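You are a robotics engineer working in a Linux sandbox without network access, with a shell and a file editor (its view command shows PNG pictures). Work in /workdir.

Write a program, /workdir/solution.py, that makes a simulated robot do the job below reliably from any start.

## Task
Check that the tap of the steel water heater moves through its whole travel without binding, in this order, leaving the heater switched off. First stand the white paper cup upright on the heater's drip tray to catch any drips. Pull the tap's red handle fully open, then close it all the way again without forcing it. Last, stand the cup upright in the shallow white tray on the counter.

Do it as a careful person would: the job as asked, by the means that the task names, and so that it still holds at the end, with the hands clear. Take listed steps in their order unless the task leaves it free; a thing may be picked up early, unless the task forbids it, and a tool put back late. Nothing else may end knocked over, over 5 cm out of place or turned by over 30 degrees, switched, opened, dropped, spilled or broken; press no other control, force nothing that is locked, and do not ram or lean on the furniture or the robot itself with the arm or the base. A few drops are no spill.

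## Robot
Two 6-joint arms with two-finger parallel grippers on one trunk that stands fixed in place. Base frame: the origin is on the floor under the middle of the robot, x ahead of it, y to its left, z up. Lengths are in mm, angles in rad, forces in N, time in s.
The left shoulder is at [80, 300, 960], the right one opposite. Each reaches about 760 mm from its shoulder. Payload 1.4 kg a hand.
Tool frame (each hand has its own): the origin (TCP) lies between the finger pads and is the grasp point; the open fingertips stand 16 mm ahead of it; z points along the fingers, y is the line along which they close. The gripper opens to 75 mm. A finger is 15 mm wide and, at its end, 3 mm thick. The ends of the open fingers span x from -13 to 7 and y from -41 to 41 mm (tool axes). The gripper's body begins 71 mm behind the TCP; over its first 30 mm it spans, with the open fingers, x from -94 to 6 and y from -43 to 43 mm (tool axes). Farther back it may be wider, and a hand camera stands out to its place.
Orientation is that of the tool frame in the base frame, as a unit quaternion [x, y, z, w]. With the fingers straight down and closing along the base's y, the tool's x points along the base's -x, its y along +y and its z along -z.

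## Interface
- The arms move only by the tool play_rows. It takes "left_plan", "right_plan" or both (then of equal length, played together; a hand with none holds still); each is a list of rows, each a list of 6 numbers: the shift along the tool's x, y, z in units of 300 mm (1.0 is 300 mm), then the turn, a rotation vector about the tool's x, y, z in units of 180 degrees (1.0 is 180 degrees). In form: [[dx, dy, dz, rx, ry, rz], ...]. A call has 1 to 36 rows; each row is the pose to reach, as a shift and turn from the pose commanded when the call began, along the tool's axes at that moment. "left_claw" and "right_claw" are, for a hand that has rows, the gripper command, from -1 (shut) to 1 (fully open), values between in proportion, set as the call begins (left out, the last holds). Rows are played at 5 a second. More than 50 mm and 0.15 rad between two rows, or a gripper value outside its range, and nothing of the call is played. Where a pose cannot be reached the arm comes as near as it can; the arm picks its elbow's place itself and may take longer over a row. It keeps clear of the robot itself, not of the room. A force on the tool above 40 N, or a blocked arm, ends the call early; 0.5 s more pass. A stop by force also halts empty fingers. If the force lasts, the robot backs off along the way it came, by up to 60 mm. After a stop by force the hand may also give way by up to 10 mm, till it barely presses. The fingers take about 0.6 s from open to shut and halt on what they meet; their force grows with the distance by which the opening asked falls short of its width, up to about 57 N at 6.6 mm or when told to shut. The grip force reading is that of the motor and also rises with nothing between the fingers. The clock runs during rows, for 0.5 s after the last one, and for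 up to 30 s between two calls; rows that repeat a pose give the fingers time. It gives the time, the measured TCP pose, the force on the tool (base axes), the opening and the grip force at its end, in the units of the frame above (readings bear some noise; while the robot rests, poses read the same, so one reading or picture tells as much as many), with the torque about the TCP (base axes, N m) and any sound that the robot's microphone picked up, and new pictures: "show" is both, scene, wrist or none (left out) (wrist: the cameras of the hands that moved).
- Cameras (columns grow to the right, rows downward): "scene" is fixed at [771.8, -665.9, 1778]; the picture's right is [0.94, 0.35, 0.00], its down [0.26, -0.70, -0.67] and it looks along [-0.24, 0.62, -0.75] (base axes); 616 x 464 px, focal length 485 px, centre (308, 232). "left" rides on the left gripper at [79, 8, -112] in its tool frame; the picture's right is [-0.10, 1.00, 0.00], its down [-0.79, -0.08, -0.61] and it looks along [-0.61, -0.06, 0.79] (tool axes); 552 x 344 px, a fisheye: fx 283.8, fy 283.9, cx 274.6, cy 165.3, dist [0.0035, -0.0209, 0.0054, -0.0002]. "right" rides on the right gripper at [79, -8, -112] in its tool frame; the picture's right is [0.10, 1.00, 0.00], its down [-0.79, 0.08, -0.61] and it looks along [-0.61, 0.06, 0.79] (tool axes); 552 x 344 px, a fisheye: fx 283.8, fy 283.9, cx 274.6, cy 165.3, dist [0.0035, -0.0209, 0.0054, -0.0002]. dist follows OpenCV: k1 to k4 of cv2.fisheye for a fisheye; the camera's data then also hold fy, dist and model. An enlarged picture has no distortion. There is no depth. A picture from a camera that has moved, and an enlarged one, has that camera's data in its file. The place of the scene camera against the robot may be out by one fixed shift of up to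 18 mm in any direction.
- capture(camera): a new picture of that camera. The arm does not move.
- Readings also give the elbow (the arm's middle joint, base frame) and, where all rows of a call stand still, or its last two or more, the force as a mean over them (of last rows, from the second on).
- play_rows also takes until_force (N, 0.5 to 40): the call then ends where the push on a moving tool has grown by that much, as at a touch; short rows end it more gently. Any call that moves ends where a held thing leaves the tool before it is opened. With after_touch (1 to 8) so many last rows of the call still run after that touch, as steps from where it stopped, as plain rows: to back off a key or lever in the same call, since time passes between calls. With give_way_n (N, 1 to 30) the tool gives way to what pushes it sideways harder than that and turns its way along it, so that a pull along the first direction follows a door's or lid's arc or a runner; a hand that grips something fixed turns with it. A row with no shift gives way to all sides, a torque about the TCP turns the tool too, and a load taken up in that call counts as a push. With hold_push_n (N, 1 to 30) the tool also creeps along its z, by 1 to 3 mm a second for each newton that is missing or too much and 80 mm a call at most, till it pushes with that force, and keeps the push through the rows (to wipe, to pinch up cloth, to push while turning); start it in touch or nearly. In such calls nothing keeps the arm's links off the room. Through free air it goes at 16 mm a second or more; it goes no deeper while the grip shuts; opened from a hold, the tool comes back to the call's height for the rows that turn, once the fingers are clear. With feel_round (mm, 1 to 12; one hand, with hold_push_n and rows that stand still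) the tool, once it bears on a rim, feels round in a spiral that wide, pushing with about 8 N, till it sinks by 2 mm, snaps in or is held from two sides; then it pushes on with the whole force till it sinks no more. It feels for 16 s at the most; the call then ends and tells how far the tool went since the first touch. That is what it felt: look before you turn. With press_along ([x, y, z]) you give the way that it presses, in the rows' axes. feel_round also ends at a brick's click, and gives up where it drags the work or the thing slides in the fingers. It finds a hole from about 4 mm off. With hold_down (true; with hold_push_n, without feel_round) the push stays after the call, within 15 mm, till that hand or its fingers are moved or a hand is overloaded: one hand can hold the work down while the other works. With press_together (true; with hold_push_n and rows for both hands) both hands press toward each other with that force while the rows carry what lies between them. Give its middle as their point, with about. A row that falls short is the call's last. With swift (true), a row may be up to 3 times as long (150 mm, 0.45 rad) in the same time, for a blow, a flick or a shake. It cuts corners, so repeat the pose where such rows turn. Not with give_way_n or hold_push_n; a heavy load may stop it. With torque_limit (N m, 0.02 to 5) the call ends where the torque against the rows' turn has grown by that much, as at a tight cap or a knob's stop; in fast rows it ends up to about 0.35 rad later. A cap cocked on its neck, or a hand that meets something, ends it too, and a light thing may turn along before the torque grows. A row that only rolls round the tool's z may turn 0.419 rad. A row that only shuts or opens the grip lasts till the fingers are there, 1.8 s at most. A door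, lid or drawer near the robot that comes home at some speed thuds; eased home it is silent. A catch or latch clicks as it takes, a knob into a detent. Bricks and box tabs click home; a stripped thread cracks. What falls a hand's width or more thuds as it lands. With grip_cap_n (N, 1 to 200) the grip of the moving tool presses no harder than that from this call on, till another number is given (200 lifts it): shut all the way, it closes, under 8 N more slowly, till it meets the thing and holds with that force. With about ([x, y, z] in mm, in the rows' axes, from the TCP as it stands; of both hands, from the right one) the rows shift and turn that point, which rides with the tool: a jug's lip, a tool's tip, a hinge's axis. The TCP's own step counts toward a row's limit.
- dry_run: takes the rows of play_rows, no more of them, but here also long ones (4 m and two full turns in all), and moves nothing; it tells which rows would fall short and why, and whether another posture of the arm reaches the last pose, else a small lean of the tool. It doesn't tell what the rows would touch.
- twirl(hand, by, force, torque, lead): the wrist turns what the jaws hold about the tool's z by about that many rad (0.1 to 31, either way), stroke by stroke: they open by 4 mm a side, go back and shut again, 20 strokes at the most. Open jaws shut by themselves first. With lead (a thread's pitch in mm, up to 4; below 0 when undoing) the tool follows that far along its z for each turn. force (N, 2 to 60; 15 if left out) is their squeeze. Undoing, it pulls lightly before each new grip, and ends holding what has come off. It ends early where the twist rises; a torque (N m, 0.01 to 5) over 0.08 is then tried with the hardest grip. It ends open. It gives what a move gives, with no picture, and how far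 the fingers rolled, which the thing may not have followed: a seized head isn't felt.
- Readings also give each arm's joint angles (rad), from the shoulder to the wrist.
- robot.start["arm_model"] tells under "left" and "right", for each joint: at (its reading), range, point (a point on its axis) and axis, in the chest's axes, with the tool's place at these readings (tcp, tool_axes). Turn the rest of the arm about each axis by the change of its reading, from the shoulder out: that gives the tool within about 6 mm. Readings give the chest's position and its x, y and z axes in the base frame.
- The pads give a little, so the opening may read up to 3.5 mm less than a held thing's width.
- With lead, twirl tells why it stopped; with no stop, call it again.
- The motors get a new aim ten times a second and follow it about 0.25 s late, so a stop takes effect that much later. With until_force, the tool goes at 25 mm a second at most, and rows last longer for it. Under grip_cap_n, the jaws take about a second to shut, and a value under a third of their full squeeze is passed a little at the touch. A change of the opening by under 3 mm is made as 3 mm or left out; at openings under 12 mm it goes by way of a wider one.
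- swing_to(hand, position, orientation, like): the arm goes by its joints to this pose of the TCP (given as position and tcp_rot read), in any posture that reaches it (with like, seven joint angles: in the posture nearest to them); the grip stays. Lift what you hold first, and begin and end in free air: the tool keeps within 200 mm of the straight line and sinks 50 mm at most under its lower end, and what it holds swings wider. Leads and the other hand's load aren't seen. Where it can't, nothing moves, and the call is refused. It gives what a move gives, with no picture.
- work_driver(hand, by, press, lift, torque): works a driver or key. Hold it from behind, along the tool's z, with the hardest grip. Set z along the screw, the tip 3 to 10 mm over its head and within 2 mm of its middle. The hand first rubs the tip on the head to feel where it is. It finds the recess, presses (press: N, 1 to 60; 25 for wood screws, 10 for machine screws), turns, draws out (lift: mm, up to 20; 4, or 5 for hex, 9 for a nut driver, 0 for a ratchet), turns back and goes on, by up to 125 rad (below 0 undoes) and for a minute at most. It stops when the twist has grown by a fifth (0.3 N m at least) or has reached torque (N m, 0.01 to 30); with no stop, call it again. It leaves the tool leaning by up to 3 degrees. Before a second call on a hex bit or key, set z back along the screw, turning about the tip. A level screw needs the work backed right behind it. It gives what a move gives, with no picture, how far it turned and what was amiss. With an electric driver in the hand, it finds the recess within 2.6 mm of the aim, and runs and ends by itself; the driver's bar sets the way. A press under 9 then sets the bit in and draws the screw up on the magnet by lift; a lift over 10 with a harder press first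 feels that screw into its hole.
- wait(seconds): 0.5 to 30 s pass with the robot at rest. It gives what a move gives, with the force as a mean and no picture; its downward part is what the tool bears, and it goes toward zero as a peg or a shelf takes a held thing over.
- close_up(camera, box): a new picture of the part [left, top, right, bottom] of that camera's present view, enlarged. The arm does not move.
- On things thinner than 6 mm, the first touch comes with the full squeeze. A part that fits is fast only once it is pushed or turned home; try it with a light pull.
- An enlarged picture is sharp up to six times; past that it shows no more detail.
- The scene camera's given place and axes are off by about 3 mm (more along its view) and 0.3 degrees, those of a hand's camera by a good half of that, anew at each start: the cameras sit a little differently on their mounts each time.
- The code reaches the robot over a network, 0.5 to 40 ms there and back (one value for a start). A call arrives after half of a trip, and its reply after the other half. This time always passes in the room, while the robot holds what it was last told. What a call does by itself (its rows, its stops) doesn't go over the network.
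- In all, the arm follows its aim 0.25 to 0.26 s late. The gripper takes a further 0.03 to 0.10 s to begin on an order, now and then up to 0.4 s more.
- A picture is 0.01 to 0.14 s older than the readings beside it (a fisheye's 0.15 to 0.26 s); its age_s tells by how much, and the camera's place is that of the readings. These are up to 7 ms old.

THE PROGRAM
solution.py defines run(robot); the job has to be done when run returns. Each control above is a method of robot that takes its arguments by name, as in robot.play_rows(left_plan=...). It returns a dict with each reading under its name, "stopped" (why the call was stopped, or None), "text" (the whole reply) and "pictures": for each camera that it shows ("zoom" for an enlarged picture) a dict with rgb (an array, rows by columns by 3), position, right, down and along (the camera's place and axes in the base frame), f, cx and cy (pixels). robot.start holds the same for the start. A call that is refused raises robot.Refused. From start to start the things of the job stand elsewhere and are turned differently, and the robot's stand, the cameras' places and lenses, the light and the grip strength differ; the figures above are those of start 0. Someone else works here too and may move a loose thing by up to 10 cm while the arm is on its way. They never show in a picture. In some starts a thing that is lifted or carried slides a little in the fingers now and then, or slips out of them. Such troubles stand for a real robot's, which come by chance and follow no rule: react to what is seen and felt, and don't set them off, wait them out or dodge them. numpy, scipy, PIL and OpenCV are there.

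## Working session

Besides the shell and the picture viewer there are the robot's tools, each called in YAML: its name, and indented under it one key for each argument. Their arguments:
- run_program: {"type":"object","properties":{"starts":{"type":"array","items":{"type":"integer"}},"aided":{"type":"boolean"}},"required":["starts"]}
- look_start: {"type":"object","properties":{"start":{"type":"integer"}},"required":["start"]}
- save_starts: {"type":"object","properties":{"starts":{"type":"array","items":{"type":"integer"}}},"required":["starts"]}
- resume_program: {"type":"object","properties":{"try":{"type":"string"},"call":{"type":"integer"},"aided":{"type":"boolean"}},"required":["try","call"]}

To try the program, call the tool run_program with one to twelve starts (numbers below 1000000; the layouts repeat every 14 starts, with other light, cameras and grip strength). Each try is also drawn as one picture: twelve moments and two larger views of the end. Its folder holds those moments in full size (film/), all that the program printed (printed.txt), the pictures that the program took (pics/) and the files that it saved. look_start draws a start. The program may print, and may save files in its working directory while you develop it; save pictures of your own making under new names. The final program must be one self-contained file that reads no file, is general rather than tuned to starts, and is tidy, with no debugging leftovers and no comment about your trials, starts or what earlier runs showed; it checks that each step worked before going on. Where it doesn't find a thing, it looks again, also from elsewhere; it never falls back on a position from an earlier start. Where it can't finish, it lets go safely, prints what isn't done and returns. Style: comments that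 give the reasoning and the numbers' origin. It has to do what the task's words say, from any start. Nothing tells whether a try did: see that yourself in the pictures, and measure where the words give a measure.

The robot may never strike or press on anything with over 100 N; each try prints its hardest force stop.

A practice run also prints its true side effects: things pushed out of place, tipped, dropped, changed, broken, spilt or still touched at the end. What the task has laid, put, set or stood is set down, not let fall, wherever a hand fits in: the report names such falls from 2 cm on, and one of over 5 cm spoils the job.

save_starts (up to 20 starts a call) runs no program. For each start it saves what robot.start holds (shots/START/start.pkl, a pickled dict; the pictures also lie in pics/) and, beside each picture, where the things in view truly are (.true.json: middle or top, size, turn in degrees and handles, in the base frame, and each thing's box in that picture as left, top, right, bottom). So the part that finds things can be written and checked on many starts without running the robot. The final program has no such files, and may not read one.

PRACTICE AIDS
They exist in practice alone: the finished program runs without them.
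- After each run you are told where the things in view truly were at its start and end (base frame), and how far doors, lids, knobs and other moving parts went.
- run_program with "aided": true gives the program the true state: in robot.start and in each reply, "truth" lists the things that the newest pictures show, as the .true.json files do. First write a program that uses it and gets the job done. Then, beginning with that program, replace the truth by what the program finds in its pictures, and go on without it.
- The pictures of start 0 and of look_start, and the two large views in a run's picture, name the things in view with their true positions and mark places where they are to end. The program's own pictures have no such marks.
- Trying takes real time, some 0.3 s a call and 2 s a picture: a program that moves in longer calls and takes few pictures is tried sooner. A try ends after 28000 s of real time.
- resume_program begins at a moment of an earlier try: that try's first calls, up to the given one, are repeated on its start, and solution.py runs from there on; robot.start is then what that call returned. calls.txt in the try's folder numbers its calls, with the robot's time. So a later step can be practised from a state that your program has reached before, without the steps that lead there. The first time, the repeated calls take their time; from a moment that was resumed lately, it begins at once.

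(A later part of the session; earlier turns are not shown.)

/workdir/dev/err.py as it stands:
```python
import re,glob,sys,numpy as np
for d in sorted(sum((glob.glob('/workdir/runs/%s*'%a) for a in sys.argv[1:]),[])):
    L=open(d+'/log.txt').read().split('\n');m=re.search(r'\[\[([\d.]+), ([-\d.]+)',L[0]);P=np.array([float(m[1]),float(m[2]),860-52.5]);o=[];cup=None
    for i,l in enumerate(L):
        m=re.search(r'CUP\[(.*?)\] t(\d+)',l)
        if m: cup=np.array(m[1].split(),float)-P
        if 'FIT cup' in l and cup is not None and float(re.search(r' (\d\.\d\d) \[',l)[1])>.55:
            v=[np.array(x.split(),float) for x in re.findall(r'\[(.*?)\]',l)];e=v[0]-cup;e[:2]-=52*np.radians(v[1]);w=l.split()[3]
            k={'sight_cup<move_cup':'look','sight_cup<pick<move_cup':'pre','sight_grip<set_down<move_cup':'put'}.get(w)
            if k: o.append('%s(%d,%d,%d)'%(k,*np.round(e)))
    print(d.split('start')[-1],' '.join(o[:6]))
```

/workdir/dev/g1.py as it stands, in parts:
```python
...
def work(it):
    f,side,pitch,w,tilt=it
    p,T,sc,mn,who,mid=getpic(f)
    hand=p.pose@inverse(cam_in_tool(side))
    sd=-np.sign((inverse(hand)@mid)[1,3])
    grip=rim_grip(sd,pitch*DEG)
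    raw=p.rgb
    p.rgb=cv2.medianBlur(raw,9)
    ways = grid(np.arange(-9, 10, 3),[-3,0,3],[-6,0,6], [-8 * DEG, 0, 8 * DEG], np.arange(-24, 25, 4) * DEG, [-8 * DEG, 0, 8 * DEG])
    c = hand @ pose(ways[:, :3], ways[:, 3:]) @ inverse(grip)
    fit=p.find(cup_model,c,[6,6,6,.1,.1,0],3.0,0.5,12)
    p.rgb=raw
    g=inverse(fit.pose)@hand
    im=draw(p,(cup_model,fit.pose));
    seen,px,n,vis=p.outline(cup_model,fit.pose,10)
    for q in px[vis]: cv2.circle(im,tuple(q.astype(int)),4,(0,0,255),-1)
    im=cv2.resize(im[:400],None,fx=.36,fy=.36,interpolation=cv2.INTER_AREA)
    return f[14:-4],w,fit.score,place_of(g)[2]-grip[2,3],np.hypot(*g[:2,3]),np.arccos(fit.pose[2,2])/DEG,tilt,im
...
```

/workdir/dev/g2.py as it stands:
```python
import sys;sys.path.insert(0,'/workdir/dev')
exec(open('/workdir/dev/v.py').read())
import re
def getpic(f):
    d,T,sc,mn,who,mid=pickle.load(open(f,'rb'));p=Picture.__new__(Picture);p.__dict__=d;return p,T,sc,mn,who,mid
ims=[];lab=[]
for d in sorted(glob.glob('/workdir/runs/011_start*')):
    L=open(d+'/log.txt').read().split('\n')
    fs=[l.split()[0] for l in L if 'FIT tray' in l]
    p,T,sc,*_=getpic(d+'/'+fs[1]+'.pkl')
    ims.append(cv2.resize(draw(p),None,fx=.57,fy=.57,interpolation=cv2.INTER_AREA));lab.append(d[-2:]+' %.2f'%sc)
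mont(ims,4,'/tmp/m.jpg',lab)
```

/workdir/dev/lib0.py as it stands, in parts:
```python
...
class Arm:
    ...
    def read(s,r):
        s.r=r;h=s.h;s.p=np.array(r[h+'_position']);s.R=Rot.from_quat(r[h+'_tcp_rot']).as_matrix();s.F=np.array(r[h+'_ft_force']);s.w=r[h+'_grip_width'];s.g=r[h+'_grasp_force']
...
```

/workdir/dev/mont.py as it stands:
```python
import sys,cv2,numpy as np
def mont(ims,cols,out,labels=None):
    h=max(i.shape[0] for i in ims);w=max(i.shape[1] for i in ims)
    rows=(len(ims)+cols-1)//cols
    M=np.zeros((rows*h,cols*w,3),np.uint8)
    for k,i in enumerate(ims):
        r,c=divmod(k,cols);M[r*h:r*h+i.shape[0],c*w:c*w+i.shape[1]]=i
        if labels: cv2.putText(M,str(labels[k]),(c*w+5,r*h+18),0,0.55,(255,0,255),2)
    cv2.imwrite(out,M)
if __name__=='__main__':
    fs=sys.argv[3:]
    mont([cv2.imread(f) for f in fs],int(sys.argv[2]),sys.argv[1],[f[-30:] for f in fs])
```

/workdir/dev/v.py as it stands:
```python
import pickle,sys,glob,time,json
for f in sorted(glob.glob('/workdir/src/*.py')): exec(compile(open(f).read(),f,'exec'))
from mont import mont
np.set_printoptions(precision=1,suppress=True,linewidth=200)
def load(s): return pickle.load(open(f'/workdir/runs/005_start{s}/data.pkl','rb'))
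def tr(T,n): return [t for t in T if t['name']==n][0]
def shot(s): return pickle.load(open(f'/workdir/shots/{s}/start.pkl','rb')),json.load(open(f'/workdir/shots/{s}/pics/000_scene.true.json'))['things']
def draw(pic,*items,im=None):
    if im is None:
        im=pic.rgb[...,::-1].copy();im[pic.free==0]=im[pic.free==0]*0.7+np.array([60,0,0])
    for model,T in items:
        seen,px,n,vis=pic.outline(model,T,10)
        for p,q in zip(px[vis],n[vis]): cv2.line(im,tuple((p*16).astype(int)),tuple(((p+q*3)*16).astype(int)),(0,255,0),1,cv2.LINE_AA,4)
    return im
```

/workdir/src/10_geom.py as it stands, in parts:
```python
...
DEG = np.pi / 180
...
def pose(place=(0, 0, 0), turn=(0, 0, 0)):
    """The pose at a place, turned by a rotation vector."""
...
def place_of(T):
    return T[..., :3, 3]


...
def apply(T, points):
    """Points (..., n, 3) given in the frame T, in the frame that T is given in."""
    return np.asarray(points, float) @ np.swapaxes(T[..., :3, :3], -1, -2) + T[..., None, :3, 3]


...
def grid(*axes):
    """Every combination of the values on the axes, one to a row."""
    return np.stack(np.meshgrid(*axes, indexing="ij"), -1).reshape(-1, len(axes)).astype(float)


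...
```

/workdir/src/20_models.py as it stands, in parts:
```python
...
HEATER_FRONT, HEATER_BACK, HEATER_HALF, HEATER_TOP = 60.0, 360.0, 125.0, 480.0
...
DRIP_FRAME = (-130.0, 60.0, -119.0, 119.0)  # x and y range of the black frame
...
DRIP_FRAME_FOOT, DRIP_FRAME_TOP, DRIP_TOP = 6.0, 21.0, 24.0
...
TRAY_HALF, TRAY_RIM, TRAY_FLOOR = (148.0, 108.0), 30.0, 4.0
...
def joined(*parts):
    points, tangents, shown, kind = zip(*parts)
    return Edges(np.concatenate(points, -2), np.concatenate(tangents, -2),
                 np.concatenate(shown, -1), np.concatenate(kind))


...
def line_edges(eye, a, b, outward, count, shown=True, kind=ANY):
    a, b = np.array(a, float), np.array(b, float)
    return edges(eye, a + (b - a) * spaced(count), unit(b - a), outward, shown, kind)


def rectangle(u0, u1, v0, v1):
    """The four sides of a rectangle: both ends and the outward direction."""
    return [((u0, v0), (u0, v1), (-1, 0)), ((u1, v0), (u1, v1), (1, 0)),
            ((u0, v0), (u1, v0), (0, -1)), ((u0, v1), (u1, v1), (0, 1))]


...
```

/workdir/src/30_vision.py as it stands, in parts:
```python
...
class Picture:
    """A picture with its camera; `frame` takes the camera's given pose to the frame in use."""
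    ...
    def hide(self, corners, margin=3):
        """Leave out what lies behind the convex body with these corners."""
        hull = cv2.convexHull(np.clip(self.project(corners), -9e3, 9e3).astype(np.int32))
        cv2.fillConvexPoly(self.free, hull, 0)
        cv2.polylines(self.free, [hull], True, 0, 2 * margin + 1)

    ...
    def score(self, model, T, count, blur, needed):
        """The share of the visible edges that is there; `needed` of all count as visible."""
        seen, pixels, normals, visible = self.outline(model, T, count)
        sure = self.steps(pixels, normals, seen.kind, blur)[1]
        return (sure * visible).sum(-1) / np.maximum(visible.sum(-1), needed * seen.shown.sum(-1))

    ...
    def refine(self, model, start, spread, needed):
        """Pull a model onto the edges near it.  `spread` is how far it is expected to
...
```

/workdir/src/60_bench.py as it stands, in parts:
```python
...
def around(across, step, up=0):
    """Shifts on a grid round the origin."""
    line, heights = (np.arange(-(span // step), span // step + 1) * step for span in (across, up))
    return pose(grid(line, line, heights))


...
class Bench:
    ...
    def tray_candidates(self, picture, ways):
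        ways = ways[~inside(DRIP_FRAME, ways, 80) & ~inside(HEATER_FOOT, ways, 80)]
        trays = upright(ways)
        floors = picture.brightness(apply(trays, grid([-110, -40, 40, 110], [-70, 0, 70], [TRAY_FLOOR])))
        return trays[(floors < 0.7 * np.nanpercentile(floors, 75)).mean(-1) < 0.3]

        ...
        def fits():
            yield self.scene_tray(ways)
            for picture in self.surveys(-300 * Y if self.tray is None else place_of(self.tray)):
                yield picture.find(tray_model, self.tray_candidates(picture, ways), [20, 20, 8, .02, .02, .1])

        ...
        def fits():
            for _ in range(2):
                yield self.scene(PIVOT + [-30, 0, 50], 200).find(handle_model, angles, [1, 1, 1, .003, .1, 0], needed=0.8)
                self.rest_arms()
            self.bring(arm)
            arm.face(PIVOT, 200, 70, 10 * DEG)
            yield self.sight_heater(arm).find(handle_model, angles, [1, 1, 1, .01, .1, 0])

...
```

View /tmp/m.jpg

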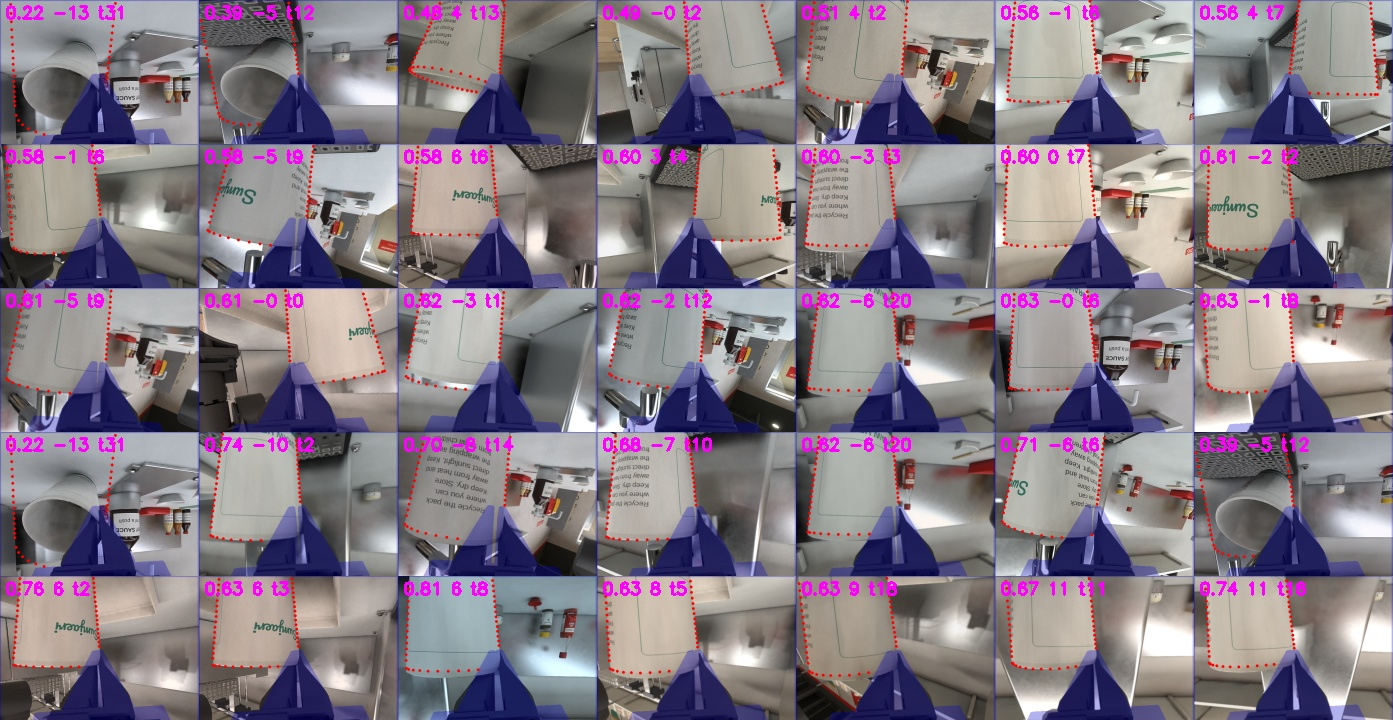

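```bash
cd /workdir && sed -i 's/^    p,T,sc,\*_=getpic/    if not fs: continue\n    p,T,sc,*_=getpic/' dev/g2.py && python3 dev/g2.py && cp /tmp/m.jpg /tmp/m2.jpg; ls runs/011_start20 | grep -v "^f[0-9]"
```

```text
calls.txt
film
film.png
log.txt
pics
printed.txt
solution.py
```

View /tmp/m2.jpg

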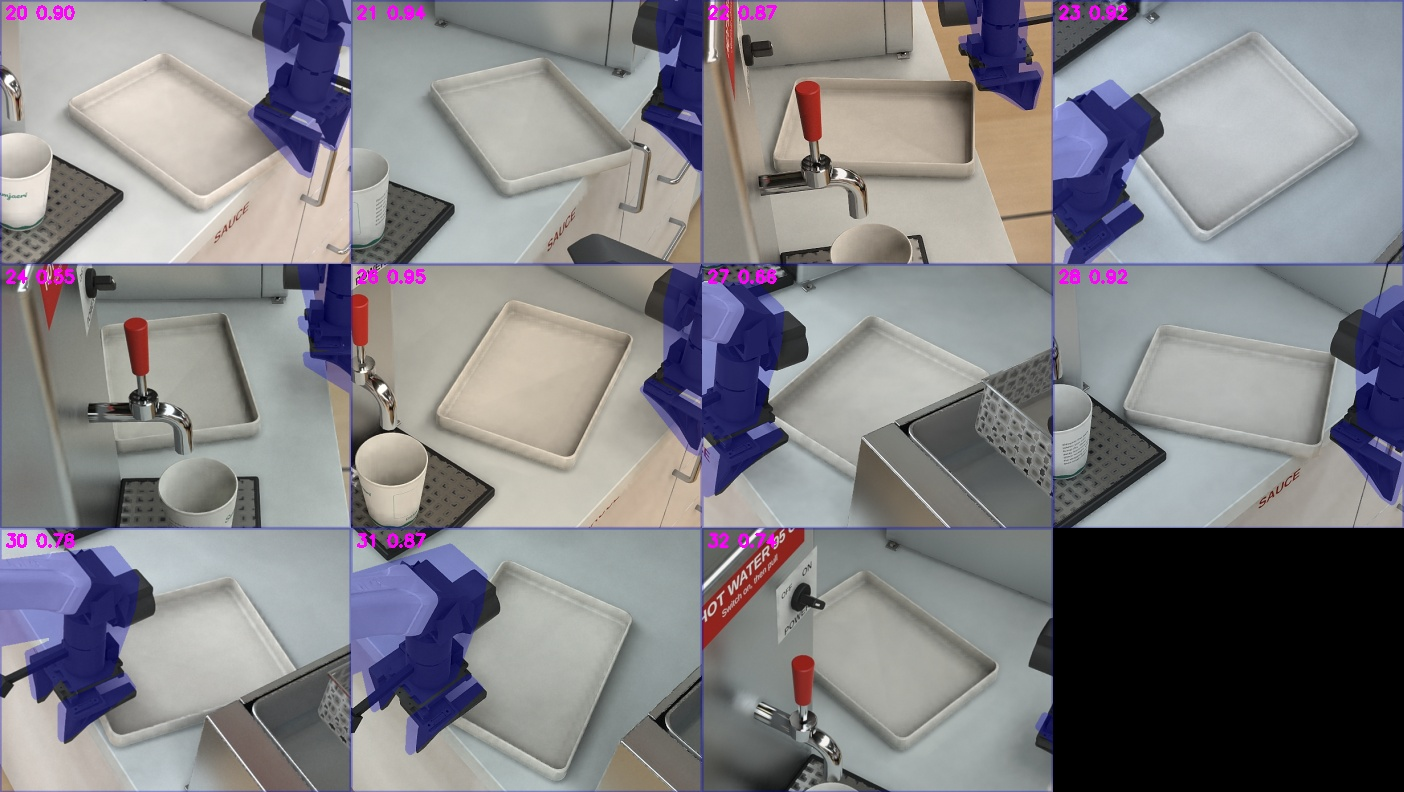

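```bash
cd /workdir && cat >> dev/v.py <<'EOF'
import re
from multiprocessing import Pool
def getpic(f):
    d,T,sc,mn,who,mid=pickle.load(open(f,'rb'));p=Picture.__new__(Picture);p.__dict__=d;return p,T,sc,mn,who,mid
def layout(s):
    """true cup (rim centre) and tray pose in the bench frame"""
    out={}
    for k in (s%14,s%14+14):
        for f in glob.glob(f'/workdir/shots/{k}/pics/*.true.json'):
            for t in json.load(open(f))['things']: out.setdefault(t['name'],t)
    P=np.array([*out['hot water tap']['pivot'][:2],860])
    t=out['tasting tray'];tray=pose([*(np.array(t['top'])-P)[:2],0],Z*t['yaw']*DEG)
    return tray,(np.array(out['paper cup']['centre'])-P+Z*52.5 if 'paper cup' in out else None)
def allfits(p,model,cands,spread,blur=2.0,needed=.6,tries=12):
    rough=np.concatenate([p.score(model,cands[i:i+2000],4,blur,needed) for i in range(0,len(cands),2000)]);fits=[]
    while len(fits)<tries and rough.max()>=0:
        st=cands[np.argmax(rough)];fits.append(p.refine(model,st,spread,needed));a=np.abs(cands-st)
        rough[(place_of(a).max(-1)<12)&(a[:,:3,:3].max((1,2))<.14)]=-1
    return fits
EOF
cat > dev/g3.py <<'EOF'
import sys;sys.path.insert(0,'/workdir/dev')
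exec(open('/workdir/dev/v.py').read())
items=[]
for d in sorted(glob.glob('/workdir/runs/0[01][019]_start*')):
    try: L=open(d+'/log.txt').read().split('\n')
    except: continue
    s=int(d.split('start')[-1])
    fs=[l.split()[0] for l in L if 'FIT tray' in l and 'scene_tray' in l]
    if s in(20,22): fs=fs[:4]
    items+=[(d+'/'+f+'.pkl',s,i%2) for i,f in enumerate(fs[:6])]
def footed(eye,count):
    parts=[]
    for a,b,out in rectangle(-TRAY_HALF[0], TRAY_HALF[0], -TRAY_HALF[1], TRAY_HALF[1]):
        faces=((eye[..., :2] - a) @ out)[..., None] > 0.15*eye[...,2:]
        parts+=[line_edges(eye, (*a, TRAY_RIM - 1), (*b, TRAY_RIM - 1), (*out, 0), 2 * count),line_edges(eye, (*a, 2), (*b, 2), (*out, 0), count,faces)]
    return joined(*parts)
def work(it):
    f,s,zoom=it;p,T,sc,mn,who,mid=getpic(f);true=layout(s)[0]
    p.hide(grid([HEATER_FRONT,HEATER_BACK],[-HEATER_HALF,HEATER_HALF],[0,HEATER_TOP]));p.hide(grid(DRIP_FRAME[:2],DRIP_FRAME[2:],[0,DRIP_TOP]))
    if zoom: c=true@around(48,4)
    else: c=Bench.tray_candidates(None,p,grid(np.arange(-240, 260, 10), np.arange(-650, 650, 10), [0], np.arange(0, 180, 6) * DEG))
    o=[];raw=p.rgb
    for k in range(3):
        if k==2:
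            th=cv2.morphologyEx(cv2.cvtColor(raw,cv2.COLOR_RGB2GRAY),cv2.MORPH_TOPHAT,np.ones((5,5) if zoom else (3,3)));p.rgb=np.dstack([np.minimum(th,60)*2+100]*3);p.gradients={}
        F=allfits(p,footed if k==1 else tray_model,c,[20, 20, 2, .003, .003, .1])
        e=[np.linalg.norm(apply(x.pose,[[148,108,0]])-apply(true,[[148,108,0],[-148,-108,0]]),axis=1).min() for x in F]
        o+=[max([x.score for x,d in zip(F,e) if d<15],default=0),max([x.score for x,d in zip(F,e) if 15<=d<50],default=0),max([x.score for x,d in zip(F,e) if d>=50],default=0)]
    return f[14:-4],zoom,o,who
if __name__=='__main__':
    R=Pool().map(work,items);pickle.dump(R,open('/tmp/g3.pkl','wb'))
    for z in(0,1):
        A=np.array([r[2] for r in R if r[1]==z]);print('zoom',z,len(A))
        for k in range(3):
            a=A[:,3*k:3*k+3];print(' ',k,'true pct',np.percentile(a[:,0],[0,5,10,25,50]).round(2).tolist(),'near',np.percentile(a[:,1],[90,100]).round(2).tolist(),'far',np.percentile(a[:,2],[90,100]).round(2).tolist(),'wrong near',(a[:,1]>a[:,0]).sum(),'wrong far',(a[:,2]>a[:,:2].max(1)).sum())
EOF
time python3 dev/g3.py
```

```text
zoom 0 71
  0 true pct [0.0, 0.56, 0.57, 0.68, 0.75] near [0.73, 0.86] far [0.59, 0.69] wrong near 11 wrong far 2
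  1 true pct [0.0, 0.52, 0.59, 0.64, 0.71] near [0.66, 0.86] far [0.56, 0.64] wrong near 1 wrong far 1
  2 true pct [0.0, 0.5, 0.54, 0.64, 0.69] near [0.66, 0.77] far [0.58, 0.64] wrong near 6 wrong far 2
zoom 1 71
  0 true pct [0.52, 0.69, 0.74, 0.81, 0.87] near [0.74, 0.8] far [0.42, 0.52] wrong near 0 wrong far 0
  1 true pct [0.44, 0.64, 0.67, 0.75, 0.8] near [0.67, 0.8] far [0.37, 0.52] wrong near 0 wrong far 0
  2 true pct [0.49, 0.71, 0.73, 0.79, 0.86] near [0.71, 0.76] far [0.47, 0.57] wrong near 0 wrong far 0
real	2m34.235s
user	4m59.063s
sys	0m3.376s
```

```bash
cd /workdir && python3 -c "
import pickle,numpy as np
R=pickle.load(open('/tmp/g3.pkl','rb'))
A=np.array([r[2] for r in R if r[1]])
for k in range(3): print(k,np.sort(A[:,3*k]-A[:,3*k+1])[:10].round(2))
for r in R:
    a=np.array(r[2])
    if a[3]-a[5]<.08 or a[3]<.6 and r[1]: print(r[0],r[1],a.round(2),r[3][11:30])
"
```

```text
0 [0.02 0.04 0.08 0.08 0.09 0.09 0.11 0.12 0.12 0.13]
1 [0.07 0.07 0.09 0.1  0.1  0.11 0.11 0.11 0.11 0.12]
2 [0.06 0.09 0.09 0.09 0.1  0.1  0.11 0.11 0.11 0.11]
010_start12/f28 0 [0.56 0.53 0.5  0.51 0.43 0.49 0.54 0.58 0.55] tray_has_moved<move
010_start14/f31 0 [0.63 0.53 0.61 0.59 0.51 0.57 0.77 0.   0.62] find_tray<cup_in_tr
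011_start20/f39 0 [0.57 0.23 0.49 0.53 0.   0.51 0.55 0.46 0.43] tray_has_moved<move
011_start24/f20 0 [0.56 0.64 0.51 0.61 0.6  0.56 0.51 0.48 0.42] find_tray<cup_in_tr
011_start24/f28 0 [0.56 0.63 0.59 0.6  0.56 0.56 0.51 0.46 0.46] find_tray<cup_in_tr
011_start24/f36 0 [0.57 0.63 0.59 0.58 0.56 0.53 0.49 0.46 0.43] find_tray<cup_in_tr
011_start26/f35 0 [0.63 0.   0.55 0.57 0.53 0.55 0.69 0.68 0.62] tray_has_moved<move
011_start27/f21 1 [0.66 0.54 0.   0.57 0.48 0.   0.63 0.46 0.2 ] find_tray<cup_in_tr
011_start27/f28 0 [0.   0.   0.45 0.   0.   0.44 0.   0.   0.42] tray_has_moved<move
011_start27/f29 1 [0.52 0.43 0.   0.44 0.37 0.   0.49 0.4  0.15] tray_has_moved<move
011_start27/f31 0 [0.   0.   0.42 0.43 0.   0.4  0.4  0.   0.43] find_tray<cup_in_tr
011_start27/f32 1 [0.65 0.48 0.31 0.52 0.4  0.28 0.61 0.38 0.33] find_tray<cup_in_tr
```

```bash
cd /workdir && grep -n -B6 -A8 SETBACK runs/011_start30/log.txt | sed -e 's/<move_cup//; s/ F\[[^]]*\]//; s/ turn \[.*//' | cut -c1-135 | head -24
python3 - <<'EOF'
import glob,re,numpy as np,collections
S=collections.defaultdict(list)
for f in glob.glob('/workdir/runs/0[01][019]_start*/log.txt'):
    if '011_start29' in f or '011_start22' in f: continue
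    for l in open(f):
        if ' FIT ' in l:
            w=l.split();S[w[2]+' '+'<'.join(w[3].split('<')[:2])].append(float(re.search(r' (\d\.\d\d) \[',l)[1]))
for k,v in sorted(S.items()): print(k,len(v),np.sort(v)[:5],np.median(v))
EOF
```

```text
127-#125 179s r settle<ease<pick h[-65 29 117] y49 p20 lag[2 1 14][0 -2 -1] w30.4 g0
128-#126 182s r set_jaws<pick h[-65 29 117] y48 p19 lag[3 1 14][0 -2 -1] w11.8 g10
129-#127 184s r settle<pick h[-70 25 120] y49 p20 lag[1 -0 -16][0 2 0] w11.8 g10
130-#128 186s r settle<pick h[-68 26 150] y49 p15 lag[0 -0 -17][-0 2 0] w11.8 g9
131-  f27 FIT cup_model sight_grip<carry 0.76 [-46.9  -7.7 159.2] axis [ -9.  -10.4]
132-#130 188s r settle<carry h[-91 4 145] y50 p15 lag[-0 3 -13][-0 2 1] w11.8 g9
133:  SETBACK _p<settle<carry the right arm stopped: stopped in row 6 (right hand): the held thing left the tool; the commanded pose is
134-#131 191s r settle<carry h[-91 -48 146] y43 p17 lag[0 0 0][-0 0 -0] w0.0 g29 stopped in row 6 (right hand): the held thing left the
135-#132 192s r recover h[-91 -48 146] y43 p17 lag[-0 0 0][-0 -0 0] w0.0 g29
136-#133 193s r set_jaws<recover h[-91 -48 145] y43 p17 lag[-0 0 -0][-0 -0 0] w26.0 g0
137-#134 194s r set_jaws<withdraw<recover h[-91 -48 145] y43 p17 lag[-0 0 -0][-0 -0 0] w26.0 g0
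138-#135 196s r settle<withdraw<recover h[-92 -49 172] y43 p14 lag[2 1 -11][0 1 0] w26.0 g0
139-#136 198s r settle<withdraw<recover h[-94 -51 184] y43 p12 lag[1 1 -10][0 1 0] w26.0 g0
140-#137 200s r withdraw<recover h[-146 -100 207] y43 p13 lag[0 1 -6][0 1 1] w26.0 g0
141-#138 203s r travel<rest<rest_arms h[-306 -404 239] y1 p45 lag[2 -0 -3][-0 0 -0] w26.0 g0
cup_model find_cup<cup_in_tray 128 [0.2  0.24 0.25 0.25 0.26] 0.67
cup_model find_cup<cup_under_spout 83 [0.26 0.3  0.32 0.32 0.35] 0.7
cup_model sight_cup<move_cup 63 [0.69 0.7  0.7  0.7  0.7 ] 0.76
cup_model sight_cup<pick 59 [0.58 0.59 0.59 0.61 0.66] 0.74
cup_model sight_grip<carry 64 [0.49 0.52 0.57 0.58 0.63] 0.755
cup_model sight_grip<set_down 59 [0.6  0.62 0.63 0.65 0.65] 0.77
handle_model read_tap 100 [0.8  0.8  0.84 0.84 0.84] 0.94
model find_heater 50 [0.77 0.77 0.78 0.78 0.79] 0.86
model sight_heater<bring 112 [0.58 0.67 0.7  0.74 0.75] 0.82
model sight_heater<turn_tap 100 [0.72 0.73 0.74 0.75 0.76] 0.85
tray_model find_tray<cup_in_tray 6 [0.53 0.59 0.66 0.7  0.72] 0.6799999999999999
tray_model scene_tray<find_tray 120 [0.48 0.49 0.49 0.5  0.55] 0.805
tray_model scene_tray<tray_has_moved 42 [0.48 0.52 0.54 0.56 0.57] 0.75
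```

```bash
cd /workdir && for r in 009 010; do python3 dev/sum.py $r | grep -o "z-\?[0-9]*\.\.[0-9]* t[0-9]*" | tr '\n' ' '; done; echo; python3 dev/err.py 009 010 | grep -o "put([^)]*)" | tr '\n' ' '
sed -i 's/np.arange(-24, 25, 4)/np.arange(-56, 57, 4)/' dev/g1.py; python3 dev/g1.py | cut -c1-330 | (head -6; tail -1)
```

```text
z24..44 t4 z24..44 t0 z17..46 t6 z10..38 t16 z13..48 t7 z26..57 t10 z4..41 t10 z16..45 t10 z15..24 t9 z16..43 t9 z11..44 t7 z21..46 t5 z20..54 t6 z17..51 t4 z22..49 t4 z24..36 t7 z24..43 t4 z14..22 t10 z18..40 t4 z19..27 t5 z21..55 t4 z15..55 t6 z20..50 t6 z20..50 t0 z17..56 t5 z22..56 t4 z18..46 t5 z17..27 t7 z19..50 t6 z19..39 t6 z20..50 t6 z18..51 t8 z9..50 t16 z14..43 t12 
put(-6,-2,-2) put(-4,-2,1) put(-4,-1,1) put(0,2,2) put(-6,-4,-1) put(-8,1,-5) put(8,-8,-17) put(-9,-3,-4) put(-6,0,4) put(-1,4,2) put(-2,-4,-2) put(0,-1,4) put(-3,-10,-15) put(-9,-2,-6) put(-2,-3,2) put(-6,-4,0) put(0,3,3) put(-3,3,2) put(-4,-2,-3) put(-3,-2,1) put(-5,3,-7) put(-7,-4,-1) put(-10,-4,-1) put(-7,-1,0) put(7,0,5) put(-5,-4,3) put(-3,0,4) put(-2,-6,-12) put(-4,1,-2) 137
[[2.4, 0.48, -10.06, 37.87, 0.05], [4.0, 0.58, -4.51, 38.91, 0.59], [6.1, 0.66, -1.25, 40.09, 2.82], [7.0, 0.73, -0.03, 41.0, 6.12], [7.9, 0.79, 1.7, 41.92, 8.37], [9.02, 0.83, 6.05, 43.06, 17.97], [11.8, 0.86, 10.76, 46.36, 57.33]]
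009_start4/f31 [3.2, 0.48, 4.21, 43.0, 13.13] 10
011_start29/f13 [4.0, 0.49, -1.93, 42.72, 46.09] None
011_start21/f37 [5.9, 0.49, -0.05, 40.67, 2.07] None
011_start31/f27 [7.7, 0.51, 4.12, 39.17, 2.02] None
```

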